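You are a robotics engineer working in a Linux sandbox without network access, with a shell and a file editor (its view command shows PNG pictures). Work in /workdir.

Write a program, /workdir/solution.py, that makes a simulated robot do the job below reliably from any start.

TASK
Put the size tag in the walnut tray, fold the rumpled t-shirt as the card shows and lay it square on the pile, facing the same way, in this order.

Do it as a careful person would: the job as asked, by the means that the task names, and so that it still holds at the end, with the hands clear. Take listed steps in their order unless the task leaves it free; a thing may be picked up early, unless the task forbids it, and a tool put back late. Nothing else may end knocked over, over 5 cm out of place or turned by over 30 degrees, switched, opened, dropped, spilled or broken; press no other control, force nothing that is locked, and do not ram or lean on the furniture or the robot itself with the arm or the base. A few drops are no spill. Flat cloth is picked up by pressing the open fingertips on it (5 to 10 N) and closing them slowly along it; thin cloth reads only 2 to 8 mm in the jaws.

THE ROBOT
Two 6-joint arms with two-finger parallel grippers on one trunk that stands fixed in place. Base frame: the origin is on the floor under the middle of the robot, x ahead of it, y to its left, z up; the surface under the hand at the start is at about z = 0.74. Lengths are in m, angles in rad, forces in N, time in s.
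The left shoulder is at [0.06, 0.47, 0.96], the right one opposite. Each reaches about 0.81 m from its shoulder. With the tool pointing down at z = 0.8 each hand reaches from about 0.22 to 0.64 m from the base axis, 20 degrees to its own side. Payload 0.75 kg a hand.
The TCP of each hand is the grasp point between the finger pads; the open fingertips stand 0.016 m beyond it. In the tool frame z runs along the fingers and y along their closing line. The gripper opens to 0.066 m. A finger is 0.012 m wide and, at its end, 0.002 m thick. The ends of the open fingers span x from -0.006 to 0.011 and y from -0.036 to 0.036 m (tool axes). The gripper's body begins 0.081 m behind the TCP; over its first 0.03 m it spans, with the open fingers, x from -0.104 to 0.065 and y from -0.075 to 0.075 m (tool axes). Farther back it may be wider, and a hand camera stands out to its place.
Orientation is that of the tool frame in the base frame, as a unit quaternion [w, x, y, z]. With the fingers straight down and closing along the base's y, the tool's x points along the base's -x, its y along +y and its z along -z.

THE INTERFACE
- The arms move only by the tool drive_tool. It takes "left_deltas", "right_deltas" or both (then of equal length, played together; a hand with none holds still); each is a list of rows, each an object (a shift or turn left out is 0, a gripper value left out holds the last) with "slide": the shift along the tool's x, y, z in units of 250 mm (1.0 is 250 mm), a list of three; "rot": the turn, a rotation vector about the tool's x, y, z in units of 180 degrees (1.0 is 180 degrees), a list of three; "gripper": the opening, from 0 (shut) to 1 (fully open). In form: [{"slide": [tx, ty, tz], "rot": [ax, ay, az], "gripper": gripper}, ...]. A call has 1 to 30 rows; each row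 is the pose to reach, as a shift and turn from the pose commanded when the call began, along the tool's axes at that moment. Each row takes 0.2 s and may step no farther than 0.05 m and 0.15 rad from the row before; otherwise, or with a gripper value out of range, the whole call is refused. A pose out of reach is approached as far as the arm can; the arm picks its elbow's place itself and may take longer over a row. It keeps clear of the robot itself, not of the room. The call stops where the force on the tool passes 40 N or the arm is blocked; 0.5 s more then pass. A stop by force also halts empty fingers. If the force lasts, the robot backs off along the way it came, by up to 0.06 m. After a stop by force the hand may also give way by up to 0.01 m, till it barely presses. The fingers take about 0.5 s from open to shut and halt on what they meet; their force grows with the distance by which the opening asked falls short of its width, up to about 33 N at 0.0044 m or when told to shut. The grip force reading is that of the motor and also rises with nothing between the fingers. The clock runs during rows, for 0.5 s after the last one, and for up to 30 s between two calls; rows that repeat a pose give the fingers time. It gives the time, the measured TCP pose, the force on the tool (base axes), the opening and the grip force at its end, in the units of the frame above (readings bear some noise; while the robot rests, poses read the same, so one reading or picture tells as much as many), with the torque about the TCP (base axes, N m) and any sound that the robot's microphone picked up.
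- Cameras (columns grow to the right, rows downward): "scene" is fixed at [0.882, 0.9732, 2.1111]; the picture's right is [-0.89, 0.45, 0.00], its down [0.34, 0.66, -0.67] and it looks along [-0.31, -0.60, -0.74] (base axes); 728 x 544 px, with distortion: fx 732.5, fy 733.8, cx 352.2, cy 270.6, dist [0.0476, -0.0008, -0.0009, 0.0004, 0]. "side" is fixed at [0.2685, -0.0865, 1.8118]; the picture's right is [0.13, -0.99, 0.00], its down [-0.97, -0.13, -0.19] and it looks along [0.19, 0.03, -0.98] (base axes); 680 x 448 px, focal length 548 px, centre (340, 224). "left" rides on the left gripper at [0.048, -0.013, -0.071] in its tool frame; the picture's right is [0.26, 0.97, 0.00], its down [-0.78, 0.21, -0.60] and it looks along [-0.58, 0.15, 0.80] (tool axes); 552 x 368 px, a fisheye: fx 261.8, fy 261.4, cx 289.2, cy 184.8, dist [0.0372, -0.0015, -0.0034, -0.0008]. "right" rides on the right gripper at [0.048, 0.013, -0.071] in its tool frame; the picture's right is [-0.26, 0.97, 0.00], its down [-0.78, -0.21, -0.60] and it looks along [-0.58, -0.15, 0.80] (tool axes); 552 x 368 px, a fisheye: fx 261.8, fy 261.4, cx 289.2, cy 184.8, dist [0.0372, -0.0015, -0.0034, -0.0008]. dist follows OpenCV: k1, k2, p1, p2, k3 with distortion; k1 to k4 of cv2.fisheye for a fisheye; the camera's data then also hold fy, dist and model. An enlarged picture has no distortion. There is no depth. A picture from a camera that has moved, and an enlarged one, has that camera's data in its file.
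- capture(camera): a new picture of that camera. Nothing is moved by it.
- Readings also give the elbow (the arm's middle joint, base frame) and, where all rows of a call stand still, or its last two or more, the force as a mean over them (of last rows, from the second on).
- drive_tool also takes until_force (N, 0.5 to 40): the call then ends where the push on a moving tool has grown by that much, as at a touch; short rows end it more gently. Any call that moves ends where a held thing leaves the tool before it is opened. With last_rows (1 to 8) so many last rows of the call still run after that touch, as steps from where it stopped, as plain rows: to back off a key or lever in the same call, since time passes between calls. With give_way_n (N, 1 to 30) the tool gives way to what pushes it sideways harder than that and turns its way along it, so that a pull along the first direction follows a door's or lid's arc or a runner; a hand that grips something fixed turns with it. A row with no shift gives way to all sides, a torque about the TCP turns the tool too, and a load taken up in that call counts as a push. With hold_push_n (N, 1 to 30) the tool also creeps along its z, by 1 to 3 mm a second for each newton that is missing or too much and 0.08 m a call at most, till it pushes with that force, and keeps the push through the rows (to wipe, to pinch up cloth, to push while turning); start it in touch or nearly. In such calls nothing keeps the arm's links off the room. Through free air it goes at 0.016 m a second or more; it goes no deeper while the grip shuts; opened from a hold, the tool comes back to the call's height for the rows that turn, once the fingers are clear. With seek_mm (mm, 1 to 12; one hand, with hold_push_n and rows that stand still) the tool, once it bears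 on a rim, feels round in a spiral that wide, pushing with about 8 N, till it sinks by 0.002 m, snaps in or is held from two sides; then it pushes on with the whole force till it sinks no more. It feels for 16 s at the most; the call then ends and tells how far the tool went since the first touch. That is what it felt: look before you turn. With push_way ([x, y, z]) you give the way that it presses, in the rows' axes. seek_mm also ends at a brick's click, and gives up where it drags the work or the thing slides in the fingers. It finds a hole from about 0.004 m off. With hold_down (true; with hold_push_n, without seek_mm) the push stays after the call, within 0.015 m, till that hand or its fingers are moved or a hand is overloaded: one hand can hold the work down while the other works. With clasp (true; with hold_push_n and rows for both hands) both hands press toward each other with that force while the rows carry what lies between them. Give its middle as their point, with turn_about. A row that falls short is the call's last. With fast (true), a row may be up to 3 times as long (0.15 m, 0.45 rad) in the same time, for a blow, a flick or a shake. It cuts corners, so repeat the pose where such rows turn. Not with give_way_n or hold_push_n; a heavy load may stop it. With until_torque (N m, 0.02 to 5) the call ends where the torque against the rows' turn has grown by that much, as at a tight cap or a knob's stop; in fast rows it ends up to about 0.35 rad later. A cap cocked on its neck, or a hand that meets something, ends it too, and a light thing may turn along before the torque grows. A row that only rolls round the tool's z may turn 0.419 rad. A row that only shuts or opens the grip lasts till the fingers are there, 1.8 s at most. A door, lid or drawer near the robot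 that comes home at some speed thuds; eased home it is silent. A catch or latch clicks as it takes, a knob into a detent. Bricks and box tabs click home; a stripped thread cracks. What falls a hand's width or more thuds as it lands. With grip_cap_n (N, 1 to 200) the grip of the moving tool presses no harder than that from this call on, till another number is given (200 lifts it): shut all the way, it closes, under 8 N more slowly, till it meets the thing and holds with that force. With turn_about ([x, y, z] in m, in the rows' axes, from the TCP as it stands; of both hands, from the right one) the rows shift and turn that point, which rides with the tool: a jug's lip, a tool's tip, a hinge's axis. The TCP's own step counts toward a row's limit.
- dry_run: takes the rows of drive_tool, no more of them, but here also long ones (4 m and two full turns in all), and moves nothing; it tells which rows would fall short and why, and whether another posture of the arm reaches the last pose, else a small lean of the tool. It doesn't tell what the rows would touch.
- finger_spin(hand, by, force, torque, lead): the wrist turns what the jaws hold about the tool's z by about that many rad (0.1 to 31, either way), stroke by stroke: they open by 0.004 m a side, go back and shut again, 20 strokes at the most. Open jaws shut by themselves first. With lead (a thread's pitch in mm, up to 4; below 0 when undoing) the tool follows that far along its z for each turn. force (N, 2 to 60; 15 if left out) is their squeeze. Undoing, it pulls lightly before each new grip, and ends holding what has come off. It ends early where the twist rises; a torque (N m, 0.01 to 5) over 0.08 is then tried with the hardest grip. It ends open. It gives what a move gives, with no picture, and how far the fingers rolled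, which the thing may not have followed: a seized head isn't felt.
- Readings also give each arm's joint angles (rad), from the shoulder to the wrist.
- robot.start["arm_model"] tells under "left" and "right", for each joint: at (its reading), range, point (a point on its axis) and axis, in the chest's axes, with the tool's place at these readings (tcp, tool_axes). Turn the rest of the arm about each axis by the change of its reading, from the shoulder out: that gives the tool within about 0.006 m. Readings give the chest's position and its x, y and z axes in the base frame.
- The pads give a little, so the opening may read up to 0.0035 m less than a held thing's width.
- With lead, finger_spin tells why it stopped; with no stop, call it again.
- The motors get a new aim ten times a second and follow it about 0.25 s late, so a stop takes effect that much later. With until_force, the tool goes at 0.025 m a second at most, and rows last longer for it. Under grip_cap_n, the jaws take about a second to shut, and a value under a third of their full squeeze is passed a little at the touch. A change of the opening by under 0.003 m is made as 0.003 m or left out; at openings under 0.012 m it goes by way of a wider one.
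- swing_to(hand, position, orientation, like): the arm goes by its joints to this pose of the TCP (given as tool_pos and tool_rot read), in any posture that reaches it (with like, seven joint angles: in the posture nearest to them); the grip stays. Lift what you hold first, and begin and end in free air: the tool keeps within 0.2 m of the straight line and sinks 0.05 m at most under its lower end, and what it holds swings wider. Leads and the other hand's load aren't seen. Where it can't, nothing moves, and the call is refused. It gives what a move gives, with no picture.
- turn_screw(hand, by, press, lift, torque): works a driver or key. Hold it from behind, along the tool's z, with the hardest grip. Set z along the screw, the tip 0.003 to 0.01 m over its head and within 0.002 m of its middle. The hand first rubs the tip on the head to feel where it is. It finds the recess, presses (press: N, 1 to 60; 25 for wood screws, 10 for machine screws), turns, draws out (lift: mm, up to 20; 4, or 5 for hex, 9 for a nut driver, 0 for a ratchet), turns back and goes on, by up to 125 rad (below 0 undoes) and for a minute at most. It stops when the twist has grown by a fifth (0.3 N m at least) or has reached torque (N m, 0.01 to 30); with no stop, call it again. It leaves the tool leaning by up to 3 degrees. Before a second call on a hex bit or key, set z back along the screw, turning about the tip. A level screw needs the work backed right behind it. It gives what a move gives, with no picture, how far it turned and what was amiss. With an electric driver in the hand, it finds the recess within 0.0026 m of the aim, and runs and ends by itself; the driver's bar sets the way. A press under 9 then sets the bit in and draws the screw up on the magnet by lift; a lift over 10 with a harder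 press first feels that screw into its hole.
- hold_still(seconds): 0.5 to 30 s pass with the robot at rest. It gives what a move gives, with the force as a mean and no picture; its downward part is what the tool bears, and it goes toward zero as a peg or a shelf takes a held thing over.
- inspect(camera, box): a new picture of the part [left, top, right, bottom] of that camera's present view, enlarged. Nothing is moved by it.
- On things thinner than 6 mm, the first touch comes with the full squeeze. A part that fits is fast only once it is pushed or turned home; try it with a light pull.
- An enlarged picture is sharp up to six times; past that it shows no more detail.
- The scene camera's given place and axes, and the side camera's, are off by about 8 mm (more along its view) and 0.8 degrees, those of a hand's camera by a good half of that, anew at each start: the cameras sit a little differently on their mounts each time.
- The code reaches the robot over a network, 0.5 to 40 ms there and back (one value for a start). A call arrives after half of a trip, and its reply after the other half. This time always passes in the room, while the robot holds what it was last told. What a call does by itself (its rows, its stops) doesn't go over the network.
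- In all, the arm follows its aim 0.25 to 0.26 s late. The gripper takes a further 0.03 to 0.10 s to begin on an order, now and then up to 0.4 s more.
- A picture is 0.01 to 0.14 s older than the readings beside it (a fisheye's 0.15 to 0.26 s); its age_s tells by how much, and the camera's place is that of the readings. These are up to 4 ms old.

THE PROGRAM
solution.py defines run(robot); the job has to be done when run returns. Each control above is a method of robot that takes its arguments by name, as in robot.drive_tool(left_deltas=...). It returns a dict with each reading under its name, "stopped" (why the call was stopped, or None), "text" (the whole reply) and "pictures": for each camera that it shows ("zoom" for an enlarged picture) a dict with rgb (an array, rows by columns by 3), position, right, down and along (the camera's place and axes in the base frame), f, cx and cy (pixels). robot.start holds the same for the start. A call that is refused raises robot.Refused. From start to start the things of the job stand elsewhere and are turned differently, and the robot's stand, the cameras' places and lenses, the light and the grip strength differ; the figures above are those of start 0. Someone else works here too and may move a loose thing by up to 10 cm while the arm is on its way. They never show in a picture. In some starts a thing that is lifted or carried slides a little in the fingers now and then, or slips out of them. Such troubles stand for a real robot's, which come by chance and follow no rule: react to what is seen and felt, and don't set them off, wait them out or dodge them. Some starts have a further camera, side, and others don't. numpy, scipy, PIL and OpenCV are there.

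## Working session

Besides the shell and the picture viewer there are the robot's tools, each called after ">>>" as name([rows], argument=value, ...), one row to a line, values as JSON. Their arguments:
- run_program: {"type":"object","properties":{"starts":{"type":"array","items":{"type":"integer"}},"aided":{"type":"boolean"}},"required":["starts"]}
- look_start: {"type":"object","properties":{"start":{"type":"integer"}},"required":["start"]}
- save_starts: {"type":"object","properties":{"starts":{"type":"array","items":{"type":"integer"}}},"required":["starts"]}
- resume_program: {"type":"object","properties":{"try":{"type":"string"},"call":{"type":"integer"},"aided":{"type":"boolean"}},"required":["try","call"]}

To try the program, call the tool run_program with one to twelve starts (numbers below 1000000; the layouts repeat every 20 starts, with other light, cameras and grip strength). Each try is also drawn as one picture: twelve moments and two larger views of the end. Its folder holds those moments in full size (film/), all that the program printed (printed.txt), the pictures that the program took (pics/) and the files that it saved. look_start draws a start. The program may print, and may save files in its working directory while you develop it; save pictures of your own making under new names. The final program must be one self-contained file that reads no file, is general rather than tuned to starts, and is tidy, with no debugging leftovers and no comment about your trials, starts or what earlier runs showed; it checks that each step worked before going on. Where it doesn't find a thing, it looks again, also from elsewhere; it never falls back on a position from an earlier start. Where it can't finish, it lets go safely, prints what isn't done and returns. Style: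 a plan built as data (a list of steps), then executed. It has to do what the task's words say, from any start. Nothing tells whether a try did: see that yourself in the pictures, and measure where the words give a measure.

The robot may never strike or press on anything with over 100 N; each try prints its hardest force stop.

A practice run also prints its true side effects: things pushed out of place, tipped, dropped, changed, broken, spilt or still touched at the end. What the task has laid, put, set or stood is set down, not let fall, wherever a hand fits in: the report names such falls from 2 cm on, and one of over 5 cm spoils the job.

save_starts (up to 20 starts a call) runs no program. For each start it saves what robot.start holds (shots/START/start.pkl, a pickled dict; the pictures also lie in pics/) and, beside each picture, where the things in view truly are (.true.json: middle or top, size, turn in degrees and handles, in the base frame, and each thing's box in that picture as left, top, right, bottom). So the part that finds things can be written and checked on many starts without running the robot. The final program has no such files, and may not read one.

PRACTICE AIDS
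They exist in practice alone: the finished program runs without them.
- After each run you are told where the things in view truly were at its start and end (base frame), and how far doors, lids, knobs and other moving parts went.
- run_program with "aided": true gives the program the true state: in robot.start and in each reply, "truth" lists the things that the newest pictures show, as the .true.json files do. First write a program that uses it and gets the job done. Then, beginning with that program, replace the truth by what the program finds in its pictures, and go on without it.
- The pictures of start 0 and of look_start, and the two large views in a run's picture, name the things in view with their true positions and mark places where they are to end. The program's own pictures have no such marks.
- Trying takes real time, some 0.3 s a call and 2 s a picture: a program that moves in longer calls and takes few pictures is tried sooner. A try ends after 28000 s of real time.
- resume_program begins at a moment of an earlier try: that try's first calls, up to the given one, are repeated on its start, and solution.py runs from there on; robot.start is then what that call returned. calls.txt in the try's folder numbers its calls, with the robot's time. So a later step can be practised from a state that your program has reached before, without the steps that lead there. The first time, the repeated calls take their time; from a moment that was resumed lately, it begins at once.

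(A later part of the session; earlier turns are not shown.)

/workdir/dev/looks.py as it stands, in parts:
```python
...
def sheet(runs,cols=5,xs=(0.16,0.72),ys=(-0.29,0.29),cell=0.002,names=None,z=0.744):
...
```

```bash
cd /workdir/dev; cat parts/10_geometry.py parts/40_body.py parts/50_cloth.py
```

```text
"""Puts the size tag in the tray, folds the t-shirt as the card shows and lays it on the pile.

The arms first calibrate themselves from their hand cameras. Every later step looks at the table
from above, acts on what it sees and checks the result.
"""
from itertools import combinations

import cv2
import numpy as np
from scipy import ndimage
from scipy.optimize import least_squares, minimize
from scipy.spatial.transform import Rotation

HANDS = ("left", "right")
SIGN = {"left": 1, "right": -1}
TABLE = 0.74
TAG_SIZE = (0.09, 0.04, 0.018)
UP = np.array([0.0, 0.0, 1.0])


class Failed(Exception):
    """A step can't be finished."""


# ---------------------------------------------------------------- geometry


def vec(*values):
    return np.array(values, float)


def unit(v):
    return np.asarray(v, float) / (np.linalg.norm(v, axis=-1, keepdims=True) + 1e-12)


def at(xy, z):
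    return vec(xy[0], xy[1], z)


def heading(v):
    return float(np.arctan2(v[1], v[0]))


def way(angle):
    return vec(np.cos(angle), np.sin(angle))


def wrap(angle, period=2 * np.pi):
    return (angle + period / 2) % period - period / 2


def turn(rotvec):
    """The rotation matrix of a rotation vector, or one for each row."""
    rotvec = np.asarray(rotvec, float)
    return cv2.Rodrigues(rotvec)[0] if rotvec.ndim == 1 else Rotation.from_rotvec(rotvec).as_matrix()


def rotvec_of(rot):
    return Rotation.from_matrix(rot).as_rotvec()


def from_quaternion(q):
    return Rotation.from_quat(np.roll(q, -1)).as_matrix()


def pose_at(xy, z, yaw, lean=(0.0, 0.0)):
    """A tool pose as six numbers: place, the heading of the hand's front, and the fingers' lean from straight down."""
    return vec(xy[0], xy[1], z, yaw, lean[0], lean[1])


def frame_of(pose):
    lean = turn(pose[..., [5, 4, 3]] * [1, -1, 0])
    return pose[..., :3], lean @ turn(pose[..., 3:4] * UP) @ np.diag([-1.0, 1.0, -1.0])


def pose_of(pos, rot):
    lean = unit(rot[:2, 2]) * np.arccos(np.clip(-rot[2, 2], -1, 1))
    return pose_at(pos, pos[2], heading(-turn([-lean[1], lean[0], 0]) @ rot[:, 0]), lean)


def shifted(pose, by):
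    return pose + np.r_[by, np.zeros(6 - len(by))]


def raised(pose, z):
    return np.r_[pose[:2], z, pose[3:]]


def hand_balls(poses, grip):
    """Balls that cover a hand but for its fingertips: their middles at each pose, and their radii."""
    half = 0.033 * grip
    balls = [(0, k * (half + 0.006), -0.035, 0.018) for k in (1, -1)]
    balls += [(0, k * max(half + 0.017, 0.03), -0.082, 0.026) for k in (1, -1)] + [(0, k * 0.06, -0.096, 0.021) for k in (1, -1)]
    balls += [(0, 0, -0.08, 0.033), (0, 0, -0.125, 0.04), (0, 0, -0.2, 0.042), (0.048, 0, -0.078, 0.02), (-0.083, 0, -0.107, 0.032)]
    pos, rot = frame_of(poses)
    return pos[..., None, :] + np.array(balls)[:, :3] @ np.swapaxes(rot, -1, -2), np.array(balls)[:, 3]


def hands_gap(left, right, grip):
    (a, radii), (b, _) = hand_balls(left, grip), hand_balls(right, grip)
    return (np.linalg.norm(a[..., :, None, :] - b[..., None, :, :], axis=-1) - radii - radii[:, None]).min((-1, -2))


class Arm:
    """One arm's kinematics, with the errors of its joint readings and of its camera's mount."""

    UPPER, FORE, HAND = 0.30594, 0.3, 0.2

    def __init__(self, hand):
        self.shoulder = vec(0.06, 0.47 * SIGN[hand], 0.96)
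        self.errors = np.zeros(12)

    def bearing(self, pos):
        return heading(pos[:2] - self.shoulder[:2])

    def forward(self, q):
        waist = turn(UP * q[0])
        upper = waist @ turn([0, q[1], 0])
        fore = upper @ turn([0, q[2], 0])
        rot = fore @ turn(UP * q[3]) @ turn([0, q[4], 0]) @ turn(UP * q[5])
        return self.shoulder + self.UPPER * upper[:, 2] + self.FORE * fore[:, 2] + self.HAND * rot[:, 2], rot

    def inverse(self, pos, rot):
        x, y, z = (pos - self.HAND * rot[..., 2] - self.shoulder).T
        span = np.minimum(np.sqrt(x * x + y * y + z * z), self.UPPER + self.FORE - 1e-6)
        inner = np.arccos((span**2 + self.UPPER**2 - self.FORE**2) / (2 * span * self.UPPER))
        bend = np.arccos((span**2 - self.UPPER**2 - self.FORE**2) / (2 * self.UPPER * self.FORE))
        waist, upper = np.arctan2(y, x), np.arctan2(np.hypot(x, y), z) - inner
        m = (turn(np.multiply.outer(-upper - bend, (0, 1, 0))) @ turn(np.multiply.outer(-waist, UP)) @ rot).T
        pitch = np.arccos(np.clip(m[2, 2], -1, 1))
        return np.array([waist, upper, bend, np.arctan2(m[2, 1], m[2, 0]), pitch, np.arctan2(m[1, 2], -m[0, 2])]).T

    def true_pose(self, pos, rot):
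        pose = pose_of(*self.forward(self.inverse(pos, rot) + self.errors[:6]))
        pose[3] = self.bearing(pose) + wrap(pose[3] - self.bearing(pose))
        return pose

    def frame_to_ask(self, pose):
        return self.forward(self.inverse(*frame_of(pose)) - self.errors[:6])

    def reaches(self, poses):
        q = (self.inverse(*frame_of(poses)) - self.errors[:6]).T
        return (q[1] < 1.375) & (q[2] > 0.34) & (abs(q[3]) < 2.0) & (0.25 < q[4]) & (q[4] < 2.12) & (abs(q[5]) < 2.9)

    def camera(self, view, errors=None):
        """The true place and axes (as rows) of the hand camera that took a view."""
        errors = self.errors if errors is None else errors
        pos, rot = self.forward(view.joints + errors[:6])
        return pos + rot @ (view.mount_place + errors[9:]), view.mount_axes @ (rot @ turn(errors[6:9])).T


# ---------------------------------------------------------------- moving


class Body:
    """Moves both hands through true poses, clear of each other and of the room, and takes their pictures."""

    LEANS = np.mgrid[-22:23, -22:23].reshape(2, -1).T * 0.06
    LEANS = np.pad(LEANS[np.argsort(np.linalg.norm(LEANS, axis=1))], ((0, 0), (4, 0)))

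    def __init__(self, robot):
        self.robot, self.state = robot, robot.start
        self.arms = {hand: Arm(hand) for hand in HANDS}
        self.asked = {hand: self.reading(hand) for hand in HANDS}
        self.grips = {hand: 1.0 for hand in HANDS}
        self.unsure = set()
        self.room = {"stand": (Box((-0.2, 0), 0, (0.77, 2)), 0.835), "table": (Box((0, 0), 0, (4, 4)), TABLE)}

    def reading(self, hand):
        return np.array(self.state[hand + "_tool_pos"], float), from_quaternion(self.state[hand + "_tool_rot"])

    def pose(self, hand):
        return self.arms[hand].true_pose(*self.reading(hand))

    def aim(self, hand):
        return self.arms[hand].true_pose(*self.asked[hand])

    def opening(self, hand):
        return self.state[hand + "_opening"]

    def view(self, hand):
        return View(hand, self.arms[hand], self.robot.capture(camera=hand)["pictures"][hand], *self.reading(hand))

    def clear(self, poses, grip):
        middles, radii = hand_balls(poses, grip)
        gaps = [np.hypot(np.maximum(box.distance(middles[..., :2]), 0), np.maximum(middles[..., 2] - top, 0)) for box, top in self.room.values()]
        return (np.min(gaps, axis=0) > radii + 0.003).all(-1)

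    def fits(self, hand, poses, grip):
        return self.arms[hand].reaches(poses) & self.clear(poses, grip)

    def eased(self, hand, pose, grip):
        """The pose with the least further lean that brings it within reach and clear of the room, or None."""
        for leans in np.split(self.LEANS, [1, 120, 600]):
            good = self.fits(hand, pose + leans, grip)
            if good.any():
                return pose + leans[good.argmax()]
        return None

    def move(self, ways, grip=None, step=0.045, rest=0):
        """Takes each hand through its poses, all in step. False if the robot stopped on the way."""
        width = max(self.grips[hand] for hand in ways) if grip is None else grip
        rows, last = [], {hand: self.aim(hand) for hand in ways}
        for goals in zip(*ways.values()):
            goals = dict(zip(ways, goals))
            rows += [self._settled(wanted, width) for wanted in self._between(last, goals, step)]
            last = goals
        return self._drive(rows + rows[-1:] * rest, grip)

    def nudge(self, poses, step=0.007):
        """A short, slow move straight to these poses, for working in touch."""
        return self._drive(self._between({hand: self.aim(hand) for hand in poses}, poses, step), None)

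    def set_grip(self, hands, grip):
        return self._drive([{hand: self.aim(hand) for hand in hands}], grip)

    def _settled(self, wanted, grip):
        """The wanted poses, leaning as far as reach, the room and the other hand make it needful."""
        poses = {hand: wanted[hand] if hand in wanted else self.aim(hand) for hand in HANDS}
        across = np.r_[np.zeros(4), unit(poses["right"][:2] - poses["left"][:2])]
        for lean in np.arange(0, 0.9, 0.06):
            poses.update({hand: self.eased(hand, pose + SIGN[hand] * lean * across, grip) for hand, pose in wanted.items()})
            if any(pose is None for pose in poses.values()):
                break
            if hands_gap(poses["left"], poses["right"], grip) > 0.008:
                return {hand: poses[hand] for hand in wanted}
        raise Failed("no room or reach for " + " and ".join(f"the {h} hand at {np.round(p[:3], 2)}" for h, p in wanted.items()))

    @staticmethod
    def _between(start, end, step):
        spans = {hand: end[hand] - start[hand] for hand in end}
        count = max(max(np.linalg.norm(s[:3]) / step, np.linalg.norm(s[3:]) / 0.13) for s in spans.values())
        count = max(1, int(np.ceil(count)))
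        return [{hand: start[hand] + i / count * span for hand, span in spans.items()} for i in range(1, count + 1)]

    def _drive(self, rows, grip):
        """Sends rows of true poses, split where a step would be too long for the robot."""
        path = [{hand: self.asked[hand] for hand in rows[0]}]
        for row in rows:
            start, end = path[-1], {hand: self.arms[hand].frame_to_ask(pose) for hand, pose in row.items()}
            hops = {hand: (end[hand][0] - pos, rotvec_of(rot.T @ end[hand][1])) for hand, (pos, rot) in start.items()}
            count = 1 + int(max(max(np.linalg.norm(d) / 0.0495, np.linalg.norm(r) / 0.149) for d, r in hops.values()))
            for part in np.arange(1, count + 1) / count:
                path.append({h: (start[h][0] + part * d, start[h][1] @ turn(part * r)) for h, (d, r) in hops.items()})
        return all(self._call(path[i : i + 30], grip) for i in range(1, len(path), 30))

    def _call(self, path, grip):
        calls = {}
        for hand in path[0]:
            pos, rot = self.asked[hand]
            frames = [row[hand] for row in path]
            deltas = [{"slide": (rot.T @ (p - pos) / 0.25).tolist(), "rot": (rotvec_of(rot.T @ r) / np.pi).tolist()} for p, r in frames]
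            calls[hand + "_deltas"] = deltas if grip is None else [dict(delta, gripper=float(grip)) for delta in deltas]
            self.grips[hand] = self.grips[hand] if grip is None else grip
        self.state = self.robot.drive_tool(**calls)
        astray = any(np.linalg.norm(self.reading(hand)[0] - pos) > 0.035 for hand, (pos, _) in path[-1].items())
        if self.state["stopped"] or astray:
            self.asked.update({hand: self.reading(hand) for hand in path[-1]})
            self.unsure.update(path[-1])
            return False
        self.asked.update(path[-1])
        return True

    def realign(self):
        """After a stop, makes the robot's commanded pose the one that is reckoned with here."""
        while self.unsure:
            hand = self.unsure.pop()
            pos, rot = self.asked[hand]
            quaternion = np.roll(Rotation.from_matrix(rot).as_quat(), 1)
            like = list(self.state[hand + "_joint angles"])
            self.state = self.robot.swing_to(hand=hand, position=pos.tolist(), orientation=quaternion.tolist(), like=like)


def mirrored(hand, x, y, z, yaw, lean, middle=0.0):
    """A pose given for the left hand, or its mirror image about y = middle for the right one."""
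    s = SIGN[hand]
    return pose_at((x, middle + s * y), z, s * yaw, lean * way(s * yaw))


SURVEY = [
    (0.28, 0.14, 1.03, -0.4, -0.15),
    (0.40, 0.15, 1.08, -0.9, 0.0),
    (0.52, 0.14, 1.02, -0.5, 0.45),
    (0.40, 0.17, 0.95, -1.2, 0.1),
    (0.46, 0.30, 1.03, -0.9, 0.0),
    (0.44, 0.44, 1.08, 0.0, -0.05),
    (0.33, 0.36, 0.96, 0.3, 0.0),
    (0.26, 0.44, 1.08, -0.1, -0.25),
    (0.30, 0.28, 1.10, -0.7, -0.35),
]


# ---------------------------------------------------------------- handling cloth


def level_poses(body, hand, xy, z, ridge, grip, turning=0.0):
    """Poses with both fingertips on a surface about xy, and how far each is from upright and from closing across ridge."""
    bearing = body.arms[hand].bearing(xy)
    yaw, lean = (a.ravel() for a in np.meshgrid(bearing + np.arange(-2.4, 2.41, 0.1), np.arange(-0.72, 0.9, 0.04)))
    ahead = np.c_[np.cos(yaw), np.sin(yaw)]
    height = z + 0.016 * np.cos(lean) + 0.006 * np.abs(np.sin(lean))
    poses = np.c_[xy - 0.016 * np.sin(lean)[:, None] * ahead, height, yaw, lean[:, None] * ahead]
    good = body.fits(hand, poses, grip) & body.arms[hand].reaches(shifted(poses, -0.012 * UP))
    cost = np.abs(wrap(yaw - ridge, np.pi)) + 0.5 * np.abs(lean) + 0.05 * np.abs(yaw - bearing)
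    cost += np.maximum(np.abs(yaw + turning - bearing) - 2.2, 0)
    return poses[good], cost[good]


def pinch_poses(body, spots, z, grip, turning=0.0):
    """The best poses for pinching at each hand's spot (place, heading of the ridge to be raised), or None."""
    options = {hand: level_poses(body, hand, xy, z, ridge, grip, turning) for hand, (xy, ridge) in spots.items()}
    if any(len(cost) == 0 for _, cost in options.values()):
        return None
    if len(spots) == 1:
        return {hand: poses[cost.argmin()] for hand, (poses, cost) in options.items()}
    (left, left_cost), (right, right_cost) = options["left"], options["right"]
    order = np.argsort(left_cost[:, None] ** 2 + right_cost**2, axis=None)[:60000]
    for chunk in np.array_split(order, 1 + len(order) // 1500):
        i, j = np.divmod(chunk, len(right))
        good = hands_gap(left[i], right[j], grip) > 0.016
        if good.any():
            return {"left": left[i[good.argmax()]], "right": right[j[good.argmax()]]}
    return None


def press_down(body, poses, grip, firm=0.0028):
    """Lowers the open fingertips from just above their poses until each hand bears on the surface."""
    body.move({h: [shifted(p, 0.04 * UP), shifted(p, 0.024 * UP), shifted(p, 0.008 * UP)] for h, p in poses.items()}, grip)
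    goals = {h: shifted(p, body.aim(h)[:3] - body.pose(h)[:3] - 0.002 * UP) for h, p in poses.items()}
    for _ in range(4):
        before = {h: body.pose(h)[2] - body.aim(h)[2] for h in goals}
        if not body.nudge(goals):
            return
        lag = {h: body.pose(h)[2] - body.aim(h)[2] - before[h] for h in goals}
        TRACE("press", {h: (body.pose(h)[:3] - poses[h][:3], round(float(lag[h]), 4), body.state[h + "_force"]) for h in goals})
        goals = {h: shifted(body.aim(h), -0.004 * UP) for h in goals if lag[h] < firm}
        if not goals:
            return


def pinch(body, spots, z=TABLE, grip=0.5, over=0.86, turning=0.0):
    """Pinches the cloth at each hand's spot; a hand that comes up empty tries again, wider. True if all then hold."""
    poses = pinch_poses(body, spots, z, grip, turning)
    if poses is None:
        raise Failed("the cloth lies out of reach")
    TRACE("poses", poses)
    body.move({h: [raised(p, over)] for h, p in poses.items()}, grip)
    for wider in (0.0, 0.15, 0.3):
        press_down(body, poses, min(grip + wider, 1.0), 0.0028 + 0.006 * wider)
        for _ in range(3):
            if body.set_grip(list(poses), 0.0) and all(body.opening(h) < 0.02 for h in poses):
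                break
        TRACE("pinch", body.state["clock"], {h: (body.opening(h), body.pose(h)[:3] - poses[h][:3]) for h in poses})
        poses = {h: p for h, p in poses.items() if not holding(body, [h])}
        if not poses:
            return True
        body.nudge({h: shifted(body.aim(h), 0.03 * UP) for h in poses}, 0.02)
    return False


def lay(body, end, angle, length, z=TABLE, span=None, stretch=0.007, drag=0.025, bounds=(0.25, 0.68), low=0.02):
    """Lifts the edge that both hands hold till the cloth hangs free, and lays it out from end along angle."""
    start = {h: body.aim(h) for h in HANDS}
    line = body.pose("left")[:2] - body.pose("right")[:2]
    ahead = way(angle)
    across = way(angle + np.pi / 2) * np.sign(ahead[0])
    turning = wrap(heading(across) - heading(line))
    half = np.linalg.norm(line) / 2
    span = half + stretch if span is None else span
    course = [(0.95 * length + drag, length + 0.045), (0.86 * length + drag, length - 0.015), (0.66 * length + 0.7 * drag, 0.62 * length + 0.01)]
    course += [(0.29 * length, 0.19 * length + 0.012), (0.146 * length, low + 0.017), (0, low)]
    course = [(min(out, max((np.array(bounds) - end[0]) / ahead[0])), up) for out, up in course]
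    first = (start["left"][:2] + start["right"][:2]) / 2
    top = (first + end + course[0][0] * ahead) / 2
    ways = {}
    for hand, pose in start.items():
        side = SIGN[hand]
        bearing = body.arms[hand].bearing(end + side * span * across)
        yaw = bearing + np.clip(pose[3] + turning - bearing, -2.3, 2.3)
        apart = -side * np.clip((0.13 - span) * 6, 0, 0.4)
        ways[hand] = [raised(pose, z + 0.07)]
        for part, rise in ((0.25, 0.55), (0.6, 0.85), (1.0, 1.0)):
            outward = way(heading(line) + part * turning)
            xy = first + part * (top - first) + side * (half + part * (span - half)) * outward
            ways[hand].append(pose_at(xy, z + rise * (length + 0.06), pose[3] + part * (yaw - pose[3]), (1 - part) * pose[4:] + part * apart * outward))
        ways[hand] += [pose_at(end + out * ahead + side * span * across, z + up, yaw, apart * across) for out, up in course]
    done = body.move(ways)
    TRACE("laid", done, [body.opening(h) for h in HANDS], {h: body.pose(h) - ways[h][-1] for h in HANDS})
    return done


def swing(body, toward, course, stretch):
    """Carries the edge that both hands hold, taut, through a course of distances and heights."""
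    held = {h: np.r_[body.pose(h)[:3], body.aim(h)[3:]] for h in HANDS}
    line = unit(held["left"][:2] - held["right"][:2])
    ways = {h: [raised(shifted(held[h], SIGN[h] * stretch * line + out * toward), TABLE + up) for out, up in course] for h in HANDS}
    done = body.move(ways, step=0.035)
    TRACE("swung", done, [body.opening(h) for h in HANDS], {h: body.pose(h) - ways[h][-1] for h in HANDS})
    return done


def holding(body, hands):
    return all(body.opening(h) > 0.0007 for h in hands)


def let_go(body, hands, grip=0.45):
    body.set_grip(hands, grip)
    ways = {}
    for hand in hands:
        back = shifted(body.aim(hand), -0.03 * frame_of(body.aim(hand))[1][:, 2])
        ways[hand] = [back, shifted(back, 0.08 * UP)]
    body.move(ways)


def TRACE(*a):
    pass
```

```bash
cd /workdir/dev; cat devkit.py; cat looks.py; cat mock.py
```

```text
import os, builtins, pickle, time, numpy as np
import core as C
from core import *
np.set_printoptions(precision=4,suppress=True,linewidth=220)
_log=None
def log(*a):
    global _log
    if _log is None: _log=open('log.txt','w')
    builtins.print(*a,file=_log); _log.flush()
def startno(): return int(os.getcwd().split('start')[-1].split('_')[0])
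def things(tr):
    T={}
    for t in (tr['things'] if isinstance(tr,dict) else tr or []):
        if 'top' in t: continue
        n=t['name']; T['shirt' if n.startswith('rumpled') else ('top' if t['centre'][2]>0.76 else 'bottom') if n.startswith('folded') else n]=t
    return T
class Spy:
    """wraps the robot: keeps the newest truth and logs stops"""
    def __init__(s,r): s.r=r; s.start=r.start; s.Refused=r.Refused; s.T=things(r.start.get('truth'))
    def __getattr__(s,n):
        f=getattr(s.r,n)
        def g(**k):
            o=f(**k); s.T.update(things(o.get('truth')))
            if o.get('stopped'): log('  STOPPED',n,o['clock'],o['stopped'])
            if n=='drive_tool':
                extra=[l for l in o['text'].split('\n') if l and not l.startswith(('left_','right_','chest','clock','left joints','right joints','stopped','stops so far','truth'))]
                if extra: log('  note',o['clock'],str(extra)[:300])
            return o
        return g
def save(name,obj): pickle.dump(obj,open(name+'.pkl','wb'))
def guarded(f):
    def run(robot):
        import traceback
        T0=time.time()
        try: f(Spy(robot))
        except Exception: log('CRASH',traceback.format_exc()); builtins.print('CRASH')
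        log('real',round(time.time()-T0))
    return run
C.TRACE=log
LOOK=[(0.33,0.16,1.09,-1.65,-0.2),(0.45,0.15,1.09,-1.55,0.2)]
def perp(d): return vec(-d[1],d[0])
class X:
    """experiment bench"""
    def __init__(s,r):
        s.r=r; s.b=Body(r); s.n=0; s.y0=0.0
    def survey(s):
        b=s.b; V=[]
        for row in SURVEY:
            b.move({h:[mirrored(h,*row)] for h in HANDS},grip=1,rest=1); V+=[b.view(h) for h in HANDS]
        s.eyes={h:Eye([v for v in V if v.hand==h]) for h in HANDS}
        P=calibrate(V,{h:s.eyes[h].field for h in HANDS}); save('cal',(V,dict(s.r.T),P)); s.V=V
        g=Grid((0.12,0.95),(-0.72,0.6),0.003); ch=Chart(g,V,s.eyes,0.742); s.pile=find_pile(ch); b.room['pile']=(s.pile,0.785)
        s.brink=find_brink(ch); s.edge=s.brink.world(1,0)[0]; s.card=c=find_card(ch); log('edge',s.edge,'t',b.state['clock'],c and (c.middle,c.angle,c.size))
        if c:
            for h in (0.05,0.12,0.19,0.265): b.room[f'card{h}']=(Box(c.world(0.28*(h-0.05),0),c.angle,(0.2-0.56*(h-0.05),max(c.size[1],0.43))),TABLE+h)
    def cloth(s,V,z=0.744,foot=False):
        g=Grid((0.14,0.82),(s.y0-0.4,s.y0+0.4)); ch=Chart(g,V,s.eyes,z)
        return g,g.blobs(g.opened((ch.footprint if foot else ch.cloth)&(s.pile.distance(g.xy)>0.008),0.002))[0]
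    def look(s,name,poses=LOOK,z=0.744):
        b=s.b; V=[]; rows=poses if b.aim('left')[0]+b.aim('right')[0]<0.8 else poses[::-1]
        for row in rows:
            if not b.move({h:[mirrored(h,*row,s.y0)] for h in HANDS},grip=1,rest=1): b.move({h:[mirrored(h,*row,s.y0)] for h in HANDS},grip=1,rest=1)
            if b.unsure: log('realign',{h:b.pose(h)-b.aim(h) for h in HANDS}); b.realign(); log('   after',{h:b.pose(h)-b.aim(h) for h in HANDS})
            V+=[b.view(h) for h in HANDS]
        s.n+=1; t=s.r.T.get('shirt'); save(f'look{s.n}_{name}',(V,dict(s.r.T))); s.V=V
        if t: log('==',name,'t',b.state['clock'],'own',t['own_corners'],'neck',t['neck'],'open',t['lies_open'],'top',t['top_z'])
        s.g,s.m=s.cloth(V,z); s.o=s.g.outline(s.m)
    def marks(s):
        t=s.r.T['shirt']; oc=np.array(t['own_corners'])[:,:2]; n=np.array(t['neck'][:2]); hem=(oc[0]+oc[1])/2
        return oc,n,Box(hem,heading(n-hem),(1,1))
    def hang(s,end,angle,w,L,z=TABLE,yaw=None,lean=0.3,drag=0.0,endlean=None,first=None):
        """lifts what both hands hold and lays it down; the hands' line is across angle, they travel along d=way(angle)*sign(L)"""
        b=s.b; d=way(angle)*np.sign(L); L=abs(L); n=way(angle+np.pi/2); W={}
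        rows=[(0.9*L+drag,L+0.06),(0.9*L+drag,L-0.01),(0.68*L+drag*0.7,0.62*L+0.01),(0.29*L,0.19*L+0.012),(0.146*L,0.035),(0,0.018)]
        mid=np.mean([b.aim(h)[:2] for h in HANDS],0); top=end-rows[0][0]*d; half=(mid+top)/2; half[0]=max(half[0],0.34)
        a0=heading(b.aim('left')[:2]-b.aim('right')[:2])-np.pi/2; a0=angle+wrap(a0-angle); w0=np.linalg.norm(b.aim('left')[:2]-b.aim('right')[:2])/2
        for h in HANDS:
            k=SIGN[h]; p=b.aim(h); yw=p[3]+angle-a0 if yaw is None else angle-k*yaw; ln=-k*n*lean; be=b.arms[h].bearing(end+k*w*n); yw=be+np.clip(yw-be,-1.1,1.1)
            W[h]=[raised(p,0.83)]
            for f,xy,zz in ((0.5,(mid+half)/2,0.74+0.6*L+0.03),(1,half,z+L+0.06)):
                a=a0+f*(angle-a0); W[h].append(pose_at(xy+k*(w0+f*(w-w0))*way(a+np.pi/2),max(zz,0.84),p[3]+f*(yw-p[3]),p[4:]+f*(lean*-k*way(a+np.pi/2)-p[4:])))
            W[h]+=[pose_at(end-back*d+k*w*n,z+up,yw,ln-(0 if endlean is None else endlean*d*max(0,1-back/(0.6*L)))) for back,up in rows]
        ok=b.move(W); log('hung',ok,[b.opening(h) for h in HANDS],{h:b.pose(h)-W[h][-1] for h in HANDS})
    def tips(s):
        g,m=s.cloth(s.V,foot=True); return [t for t in find_tips(g,m) if t[2]<1.8]
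    def pair_of(s,tips): return max(((l,r) for l in tips for r in tips if l[0][1]-r[0][1]>0.08),key=lambda p:p[0][0][1]-p[1][0][1]-1.5*(p[0][0][0]+p[1][0][0]))
    def pass1(s,xh):
        l,r=s.pair_of(s.tips()); pinch(s.b,{h:(t[0]+0.012*way(t[1]),t[1]) for h,t in zip(HANDS,(l,r))},grip=0.55,over=0.88)
        s.hang(vec(xh,s.y0),0,0.155,-0.41,yaw=0.8); let_go(s.b,HANDS)
    def pass1_horn(s):
        tips=s.tips(); oc,n,F=s.marks(); A=min(tips,key=lambda t:np.linalg.norm(t[0]-oc[1])); H=min(tips,key=lambda t:np.linalg.norm(t[0]-n)); log('A,H',A,H)
        pinch(s.b,{h:(t[0]+0.011*way(t[1]),t[1]) for h,t in zip(HANDS,(H,A))},grip=0.45,over=0.9)
        s.hang(vec(0.6,s.y0+0.05),0,0.17,0.36,yaw=0.6); let_go(s.b,HANDS)
    def side_pass(s):
        oc,n,F=s.marks(); pinch(s.b,{'left':(oc[2]+F.axes.T@[-0.008,-0.014],F.angle-1.3),'right':(oc[1]+F.axes.T@[0.012,-0.012],F.angle-0.8)})
        s.hang(vec(0.6,s.y0+0.04),0,0.155,0.36,yaw=0.6); let_go(s.b,HANDS)
    def shoulders(s,xh,a):
        b=s.b; oc,n,F=s.marks(); F=Box(n,F.angle,(1,1)); L=F.local(s.g.xy[s.m]); sp={}; back=[]
        for h in HANDS:
            top=L[:,0]>-0.12; ac=min(a,(L[top,1]*SIGN[h]).max()-0.02); al=L[np.abs(L[:,1]-SIGN[h]*ac)<0.003,0].max()-0.015
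            sp[h]=(F.world(al,SIGN[h]*ac),F.angle-1.9*SIGN[h]); back.append((al,ac))
        al,ac=np.array(back).T; w=(np.hypot(ac,0.6*al).mean()); log('shoulder',al,ac,w); pinch(b,sp)
        s.hang(vec(xh+0.41+al.mean()*0.8,s.y0),0,w,0.41+al.mean()*0.6,yaw=0.9,lean=0.2,drag=0.025); let_go(b,HANDS)
    def hem_pass(s,xh,away,corners=True,f=0.0925):
        b=s.b; oc,n,F=s.marks(); c=oc[[0,1]] if away else oc[[1,0]]; sp={}
        for h,p,q in zip(HANDS,c,c[::-1]):
            near=s.g.xy[s.m&(np.linalg.norm(s.g.xy-p,axis=2)<0.04)]; u=unit(near.mean(0)-p); sp[h]=(p+0.016*u,heading(u))
        pinch(b,sp,grip=0.45); k=1 if away else -1
        s.hang(vec(xh-0.014*k,s.y0),0,0.142,0.41*k,yaw=0.8,drag=0.015)
        if corners:
            W={h:[np.r_[xh-0.018*k,s.y0+SIGN[h]*(0.103+0.039*np.cos(t)),0.76+0.035*np.sin(t),b.aim(h)[3:]] for t in np.linspace(0,np.pi,5)[1:]] for h in HANDS}
            b.move(W,step=0.025); log('corners',{h:b.pose(h)-W[h][-1] for h in HANDS})
        let_go(b,HANDS,0.4)
    def frame(s):
        oc,n,F=s.marks(); L=F.local(s.o); F=Box(F.world(np.percentile(L[np.abs(L[:,1])<0.06,0],15),0),F.angle,(1,1)); return F
    def arc(s,h,to,height,z=0.764,n=6):
        a=s.b.aim(h); p=s.b.pose(h)[:2]
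        return [pose_at(p+(to-p)*(1-np.cos(t))/2,0.757+(z-0.757)*t/np.pi+height*np.sin(t),a[3],a[4:]) for t in np.linspace(0,np.pi,n+1)[1:]]
    def sleeve_spot(s,F,k,where):
        L=F.local(s.o)*[1,k]; up=L[L[:,0]>0.2]
        if where=='tip': return up[np.argmax(up[:,1]+0.3*up[:,0])]+[-0.008,-0.016]
        return vec(where,L[np.abs(L[:,0]-where)<0.004,1].max()-0.014)
    def park(s,h): s.b.move({h:[mirrored(h,0.42,0.26,0.93,-0.8,0.1,s.y0)]})
    def sleeves(s,where,f=0.0925):
        b=s.b; F=s.frame()
        for h in HANDS:
            k=SIGN[F.axes[1,1]>0 and h or HANDS[h=='left']]; p=s.sleeve_spot(F,k,where); log('sleeve',h,p)
            pinch(b,{h:(F.world(p[0],k*p[1]),F.angle-0.3*k)},grip=0.45); y=2*f+0.012-(p[1]-0.015)
            W={h:s.arc(h,F.world(p[0],k*y),0.35*(p[1]-y))}; b.move(W,step=0.035); log('laid',b.pose(h)-W[h][-1],b.opening(h)); let_go(b,[h],0.4); s.park(h)
    def side(s,F,h,f=0.0925):
        b=s.b; k=SIGN[h]; o=HANDS[h=='left']; L=F.local(s.o)*[1,k]; corner=L[np.argmax(L[:,1]-L[:,0])]
        P={o:corner+[0.02,-0.011],h:s.sleeve_spot(F,k,0.3)}; log('side',h,P)
        pinch(b,{n:(F.world(p[0],k*p[1]),F.angle) for n,p in P.items()},grip=0.42); W={}
        for n,p in P.items():
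            y=2*f+0.012-(p[1]-0.014); W[n]=s.arc(n,F.world(p[0],k*y),max(0.035,0.35*(p[1]-y)))
        b.move(W,step=0.035); log('laid',{n:b.pose(n)-W[n][-1] for n in W},[b.opening(n) for n in W]); let_go(b,HANDS,0.4)
    def strip(s):
        oc,n,F=s.marks(); B=Box(s.g.xy[s.m].mean(0),F.angle,(0.4,0.185)).fitted(s.o); return B
    def hem(s,total=0.212,sweep=0.015):
        b=s.b; B=s.strip(); L=B.local(s.o); lo=-B.size[0]/2; hi=L[:,0].max(); log('strip',B.middle,np.degrees(B.angle),B.size,hi-lo)
        k=np.sign(B.axes[1,1]); w=0.068
        for inset in (0.014,0.022,0.03,0.04):
            sp={h:(B.world(lo+inset,k*SIGN[h]*w),B.angle+np.pi/2) for h in HANDS}
            if pinch_poses(b,sp,TABLE,0.45): break
        pinch(b,sp,grip=0.45); end=2*(hi-total)-lo-0.014-(inset+0.015)
        W={h:s.arc(h,B.world(end,k*SIGN[h]*w),0.115,0.772,8) for h in HANDS}
        b.move(W,step=0.04); log('laid',inset,{n:b.pose(n)-W[n][-1] for n in W},[b.opening(n) for n in W])
        b.set_grip(HANDS,0.3); b.move({h:[shifted(b.aim(h),np.r_[sweep*B.axes[0],0.004])] for h in HANDS}); let_go(b,HANDS,0.3)
    def packet(s):
        oc,n,F=s.marks(); c=s.g.xy[s.m].mean(0); B=Box(c,heading(n-c),(0.21,0.185)).fitted(s.o); log('packet',B.middle,np.degrees(B.angle),B.size,np.ptp(B.local(s.o),axis=0)); return B
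    def turn(s,end,angle,sign,swap=False,inset=0.008,grip=0.55):
        b=s.b; B=s.packet(); w=B.size[1]/2-0.02; P=[B.world(-B.size[0]/2+inset,k*w) for k in (1,-1)]
        P.sort(key=lambda p:p[0] if swap else -p[1]); pinch(b,{h:(p,B.angle+np.pi/2) for h,p in zip(HANDS,P)},grip=grip,over=0.87)
        s.hang(np.array(end),angle,w+0.002,0.21*sign,drag=0.025,endlean=0.45,lean=0.4); let_go(b,HANDS,0.4)
    def single(s,mode):
        b=s.b; B=s.packet(); t=s.r.T['top']; c=np.array(t['centre'][:2]); Q=Box(c,np.radians(t['yaw_deg'] if 'yaw_deg' in t else np.degrees(s.pile.angle)-90)+np.pi/2,(0.229,0.189)); Q=Box(c,s.pile.angle,(0.229,0.189)); h='right'; b.room.pop('pile')
        b.move({'left':[mirrored('left',0.4,0.3,1.05,-1.2,0.2)]})
        if mode=='lift':
            pinch(b,{h:(B.world(-B.size[0]/2+0.008,0),B.angle+np.pi/2)},grip=0.55); a=b.aim(h); yw=a[3]+wrap(Q.angle-B.angle)
            W=[raised(a,0.85),pose_at(B.middle,1.03,a[3])]+[pose_at(Q.world(al,0),0.782+up,yw) for al,up in ((0.1,0.26),(0.1,0.2),(0.05,0.14),(-0.045,0.052),(-0.075,0.035),(-0.105,0.02))]
        else:
            loc=vec(0,-1) if mode=='side' else vec(1,-1); p=loc*(B.size/2-0.012); pinch(b,{h:(B.world(*p),B.angle+(0 if mode=='side' else 0.8))},grip=0.55); a=b.aim(h); yw=a[3]+wrap(Q.angle-B.angle); e=Q.world(*p); u=unit(e-a[:2])
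            W=[pose_at(a[:2]+0.03*u,0.82,a[3],a[4:]),pose_at(a[:2]+0.07*u,0.845,a[3],a[4:]),pose_at(e-0.06*u,0.845,yw),pose_at(e,0.802,yw)]
        b.move({h:W},step=0.035); let_go(b,[h],0.4); V=[]
        for d in ((-0.1,0.02,0.0),(0.0,-0.05,1.2)):
            b.move({h:[pose_at(c+d[:2],1.06,d[2])]},grip=1,rest=1); V.append(b.view(h))
        s.n+=1; save(f'pile{s.n}_{mode}',(V,dict(s.r.T)))
    def pile_truth(s,name):
        b=s.b; c=np.array(s.r.T['top']['centre'][:2]); b.move({'right':[pose_at(c+[-0.08,-0.03],1.02,0.3)]},grip=1,rest=1); v=b.view('right'); s.n+=1; save(f'pile{s.n}_{name}',([v],dict(s.r.T)))
        T=s.r.T; log(name,b.state['clock'],{k:(T[k]['centre'],turned(T[k])) for k in ('top','bottom','size tag')}); return Box(T['bottom']['centre'][:2],np.radians(turned(T['bottom']))+np.pi/2,(0.222,0.185))
    def push(s,B,side,shift,spin=0.0,lean=0.3,z=0.009):
        b=s.b; h='right'; nrm=-vec(*side)@B.axes; depth=np.abs(side)@B.size/2; u=unit(shift); c=B.middle-u*depth/(u@nrm); face=heading(nrm); ln=lean*nrm
        if abs(wrap(face-b.arms[h].bearing(c)))>2.5: face=wrap(face+np.pi); ln=ln*0
        tips=lambda p,zz,f=0: pose_at(p-0.016*ln,TABLE+0.016+zz,face+f*spin,ln)
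        b.move({h:[tips(c-0.04*nrm,0.1),tips(c-0.035*nrm,0.03),tips(c-0.03*nrm,z)]},grip=1); err=b.aim(h)[:3]-b.pose(h)[:3]; log(' err',err)
        rot=lambda f: turn(UP*spin*f)[:2,:2]
        W=[shifted(tips(B.middle+f*np.array(shift)+rot(f)@(c-0.006*nrm-B.middle),z,f),err*[0,0,1]) for f in np.linspace(0,1,5)]
        b.move({h:W},step=0.025); log(' pushed to',B.middle+shift,np.degrees(B.angle+spin)-90,b.pose(h)-b.aim(h),b.state['right_force'])
        a=b.aim(h); b.move({h:[shifted(a,-0.025*nrm),raised(shifted(a,-0.03*nrm),0.88)]})
    def press_drag(s,xy,z,shift,depth):
        b=s.b; h='right'; P=pinch_poses(b,{h:(xy,1.57)},z,1); b.move({h:[raised(P[h],0.88)]},grip=1); press_down(b,P,1); a=shifted(b.aim(h),-depth*UP)
        b.nudge({h:a}); log(' force',b.state['right_force']); b.move({h:[shifted(a,shift)]},step=0.02); log(' dragged',shift,b.pose(h)-b.aim(h),b.state['right_force']); b.move({h:[raised(b.aim(h),0.9)]})
def turned(t): return [v for k,v in t.items() if 'deg' in k or 'turn' in k or 'yaw' in k][0]
from t_map import *
import sys
def load_looks(r):
    V,T,X,eyes=survey(r); out=[]
    for f in sorted(glob.glob(f'/workdir/runs/{r}/look*.pkl'),key=lambda f:int(f.split('look')[-1].split('_')[0])):
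        W,T=pickle.load(open(f,'rb'))[:2]; out.append((f.split('look')[-1][:-4],W,T))
    return eyes,out
def sheet(runs,cols=5,xs=(0.16,0.72),ys=(-0.29,0.29),cell=0.002,names=None,z=0.744):
    ims=[];lab=[]
    for r in runs:
        eyes,L=load_looks(r); g=C.Grid(xs,ys,cell)
        if names: L=[l for l in L if any(n in l[0] for n in names)]
        for k in range(cols if not names else len(L)):
            if k<len(L):
                im=flip(rgb_of(g,L[k][1],eyes,z)); im=np.clip(im.astype(float)**0.85*2.6,0,255).astype(np.uint8); ims.append(im); lab.append(r[4:].replace('start','')+' '+L[k][0])
            else: ims.append(np.zeros((4,4,3),np.uint8)); lab.append('')
    montage(ims,cols,'/workdir/v/a.png',lab)
if __name__=='__main__':
    sheet([f'{sys.argv[1]}_start{k}' for k in sys.argv[3:]],int(sys.argv[2]))
"""kinematic stand-in: replays a run's survey, then shows a drawn flat shirt; checks the row limits"""
import sys,os,pickle,runpy,numpy as np,cv2,types
sys.path.insert(0,'/workdir/dev')
import core as C
from scipy.spatial.transform import Rotation as Rot
class Refused(Exception): pass
class Mock:
    Refused=Refused
    def __init__(s,run,looks=None):
        s.V,s.T=pickle.load(open(f'/workdir/runs/{run}/cal.pkl','rb'))[:2]; s.k=0; s.t=0; s.looks=looks or []
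        if 'shirt' not in s.T: s.T['shirt']=s.T['rumpled green t-shirt']
        s.pose={h:C.frame_of(C.mirrored(h,0.3,0.15,1.05,0,0)) for h in C.HANDS}; s.g={h:0.066 for h in C.HANDS}; s.start=s.state(); s.start['pictures']={}
        s.field={h:C.clear_field([v for v in s.V if v.hand==h]) for h in C.HANDS}; s.calls=0
    def state(s):
        d={'clock':round(s.t,1),'stopped':None,'text':''}
        for h in C.HANDS:
            p,R=s.pose[h]; p=p.copy(); p[2]=max(p[2]+0.005,0.757)
            d[h+'_tool_pos']=p; d[h+'_tool_rot']=np.roll(Rot.from_matrix(R).as_quat(),1); d[h+'_opening']=s.g[h]; d[h+'_force']=[0,0,0]; d[h+'_finger_force']=0; d[h+'_joint angles']=[0]*7
        return d
    def drive_tool(s,**k):
        n=set(); s.calls+=1
        for h in C.HANDS:
            rows=k.get(h+'_deltas')
            if not rows: continue
            n.add(len(rows)); p0,R0=s.pose[h]; p,R=p0,R0
            for r in rows:
                q=p0+R0@np.array(r['slide'])*0.25; Q=R0@C.turn(np.array(r['rot'])*np.pi)
                if np.linalg.norm(q-p)>0.05 or np.linalg.norm(C.rotvec_of(R.T@Q))>0.15: raise Refused(f'step {h} {np.linalg.norm(q-p)} {np.linalg.norm(C.rotvec_of(R.T@Q))}')
                p,R=q,Q
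                if 'gripper' in r: s.g[h]=max(0.003,r['gripper']*0.066)
            s.pose[h]=(p,R)
        assert len(n)==1 and max(n)<=30
        s.t+=0.5+0.2*max(n); return s.state()
    def inspect(s,**k): return {}
    def swing_to(s,**k): return s.state()
    def capture(s,camera):
        v=[v for v in s.V if v.hand==camera][min(s.k//2,len(s.V)//2-1)]; s.k+=1; T=dict(s.T); st=s.state(); p,R=st[camera+'_tool_pos'],s.pose[camera][1]; rgb=v.rgb
        if s.k<=len(s.V): p,R=v.arm.forward(v.joints)
        ax=v.mount_axes@R.T; pic=dict(rgb=rgb,position=p+R@v.mount_place,right=ax[0],down=ax[1],along=ax[2],f=v.focal[0],fy=v.focal[1],cx=v.centre[0],cy=v.centre[1],dist=v.lens[3::-1])
        if s.k>len(s.V):
            w=C.View(camera,v.arm,pic,p,R); rgb=np.zeros_like(rgb); rgb[:]=(180,165,135)
            import inspect; name=[f.frame.f_locals.get('name') for f in inspect.stack(0) if f.function=='look']; name=name[0] if name else 'pass1'; N='N' in open('log.txt').read().split('edge')[1].split('\n')[1]
            half=np.array([(0,0),(0,.155),(.24,.155),(.235,.185),(.32,.235),(.385,.13),(.405,.068),(.42,.054),(.41,0)]); xh=float(os.environ.get('XH',0.26)); F=C.Box((xh,0),0,(1,1)); M=np.array([(0,-.155),(0,.155),(.32,.235),(.32,-.235),(.41,0)])
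            xc=float(os.environ.get('XC',0.395)); F=C.Box((0.655,0),np.pi,(1,1)) if name=='pass1' else C.Box((xc,0.235),-np.pi/2,(1,1)); lo,hi=-1,1
            if name=='flat': lo=-0.13
            if name not in('pass1','flat'): half[:,0]=np.maximum(half[:,0],0.205); F=C.Box((xc,0.385),-np.pi/2,(1,1))
            if name=='side': lo=-0.0925; F=C.Box((xc-0.035,0.45),-np.pi/2,(1,1))
            if name.startswith('z'): lo,hi=-0.0925,0.0925; F=C.Box((xc-0.31,-0.04),0,(1,1))
            P=np.r_[half,half[::-1]*[1,-1]]; P[:,1]=np.clip(P[:,1],lo,hi); P=F.world(*P.T); M=np.c_[F.world(*(M*[1,-1]).T),np.full(5,0.74)][[1,0,2,3,4]].tolist(); M[:2]=M[1::-1]
            M[0],M[1]=(M[0],M[1]) if M[1][1]>M[0][1] else (M[1],M[0])
            P=np.vstack([np.linspace(a,b,12) for a,b in zip(P,np.roll(P,-1,0))]); cv2.fillPoly(rgb,[w.pixels(np.c_[P,np.full(len(P),0.744)]).astype(np.int32)],(55,110,70)); pic['rgb']=rgb
            T['shirt']=dict(T['shirt'],neck=M[4],own_corners=M[:4])
        return {'pictures':{camera:pic},'truth':list(T.values())}
if __name__=='__main__':
    d='/tmp/mock_start'+sys.argv[2]; os.makedirs(d,exist_ok=True); os.chdir(d); m=Mock(sys.argv[1])
    runpy.run_path('/workdir/solution.py')['run'](m); print('calls',m.calls,'t',m.t); print(open('log.txt').read()[-int(sys.argv[3]):])
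```

```bash
cd /workdir/dev; python3 -c "
from looks import *
sheet([f'021_start{k}' for k in (13,53,11,31)],6,xs=(0.2,0.7),ys=(-0.27,0.3),cell=0.0021)"; cp ../v/a.png ../v/b.png;  python3 -c "
from looks import *
sheet([f'021_start{k}' for k in (28,29,33,8)],6,xs=(0.2,0.7),ys=(-0.27,0.3),cell=0.0021)"; cp ../v/a.png ../v/c.png; python3 -c "
from looks import *
sheet([f'021_start{k}' for k in (7,27,48,9)],6,xs=(0.2,0.7),ys=(-0.27,0.3),cell=0.0021)"; for k in 33 8 7 27 48 9; do echo "--- $k"; tail -n 8 ../runs/021_start$k/log.txt | cut -c1-260; done
```

```text
--- 33
  File "/workdir/dev/core.py", line 529, in move
    rows += [self._settled(wanted, width) for wanted in self._between(last, goals, step)]
             ~~~~~~~~~~~~~^^^^^^^^^^^^^^^
  File "/workdir/dev/core.py", line 550, in _settled
    raise Failed("no room or reach for " + " and ".join(f"the {h} hand at {np.round(p[:3], 2)}" for h, p in wanted.items()))
core.Failed: no room or reach for the left hand at [0.51 0.2  0.76] and the right hand at [0.28 0.19 0.76]

real 886
--- 8
  File "/workdir/dev/core.py", line 529, in move
    rows += [self._settled(wanted, width) for wanted in self._between(last, goals, step)]
             ~~~~~~~~~~~~~^^^^^^^^^^^^^^^
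  File "/workdir/dev/core.py", line 550, in _settled
    raise Failed("no room or reach for " + " and ".join(f"the {h} hand at {np.round(p[:3], 2)}" for h, p in wanted.items()))
core.Failed: no room or reach for the left hand at [0.51 0.19 0.76] and the right hand at [0.28 0.19 0.76]

real 988
--- 7
  File "/workdir/dev/core.py", line 529, in move
    rows += [self._settled(wanted, width) for wanted in self._between(last, goals, step)]
             ~~~~~~~~~~~~~^^^^^^^^^^^^^^^
  File "/workdir/dev/core.py", line 550, in _settled
    raise Failed("no room or reach for " + " and ".join(f"the {h} hand at {np.round(p[:3], 2)}" for h, p in wanted.items()))
core.Failed: no room or reach for the left hand at [ 0.63 -0.06  1.12] and the right hand at [ 0.63 -0.14  1.12]

real 605
--- 27
  File "solution.py", line 45, in mid
    pinch(b,{'left':(F.world(u,w),F.angle+np.pi/2),'right':(F.world(u,wn),F.angle+np.pi/2)},grip=0.5)
    ~~~~~^^^^^^^^^^^^^^^^^^^^^^^^^^^^^^^^^^^^^^^^^^^^^^^^^^^^^^^^^^^^^^^^^^^^^^^^^^^^^^^^^^^^^^^^^^^^
  File "/workdir/dev/core.py", line 668, in pinch
    raise Failed("the cloth lies out of reach")
core.Failed: the cloth lies out of reach

real 578
--- 48
  File "solution.py", line 32, in ends
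    L=F.local(s.g.xy[s.m]); u=L[np.abs(L[:,1]-w)<0.004,0]; return u.min(),u.max()
                                                                  ~~~~~^^
    return umr_minimum(a, axis, None, out, keepdims, initial, where)
ValueError: zero-size array to reduction operation minimum which has no identity

real 1095
--- 9
  File "solution.py", line 32, in ends
    L=F.local(s.g.xy[s.m]); u=L[np.abs(L[:,1]-w)<0.004,0]; return u.min(),u.max()
                                                                  ~~~~~^^
    return umr_minimum(a, axis, None, out, keepdims, initial, where)
ValueError: zero-size array to reduction operation minimum which has no identity

real 1161
```

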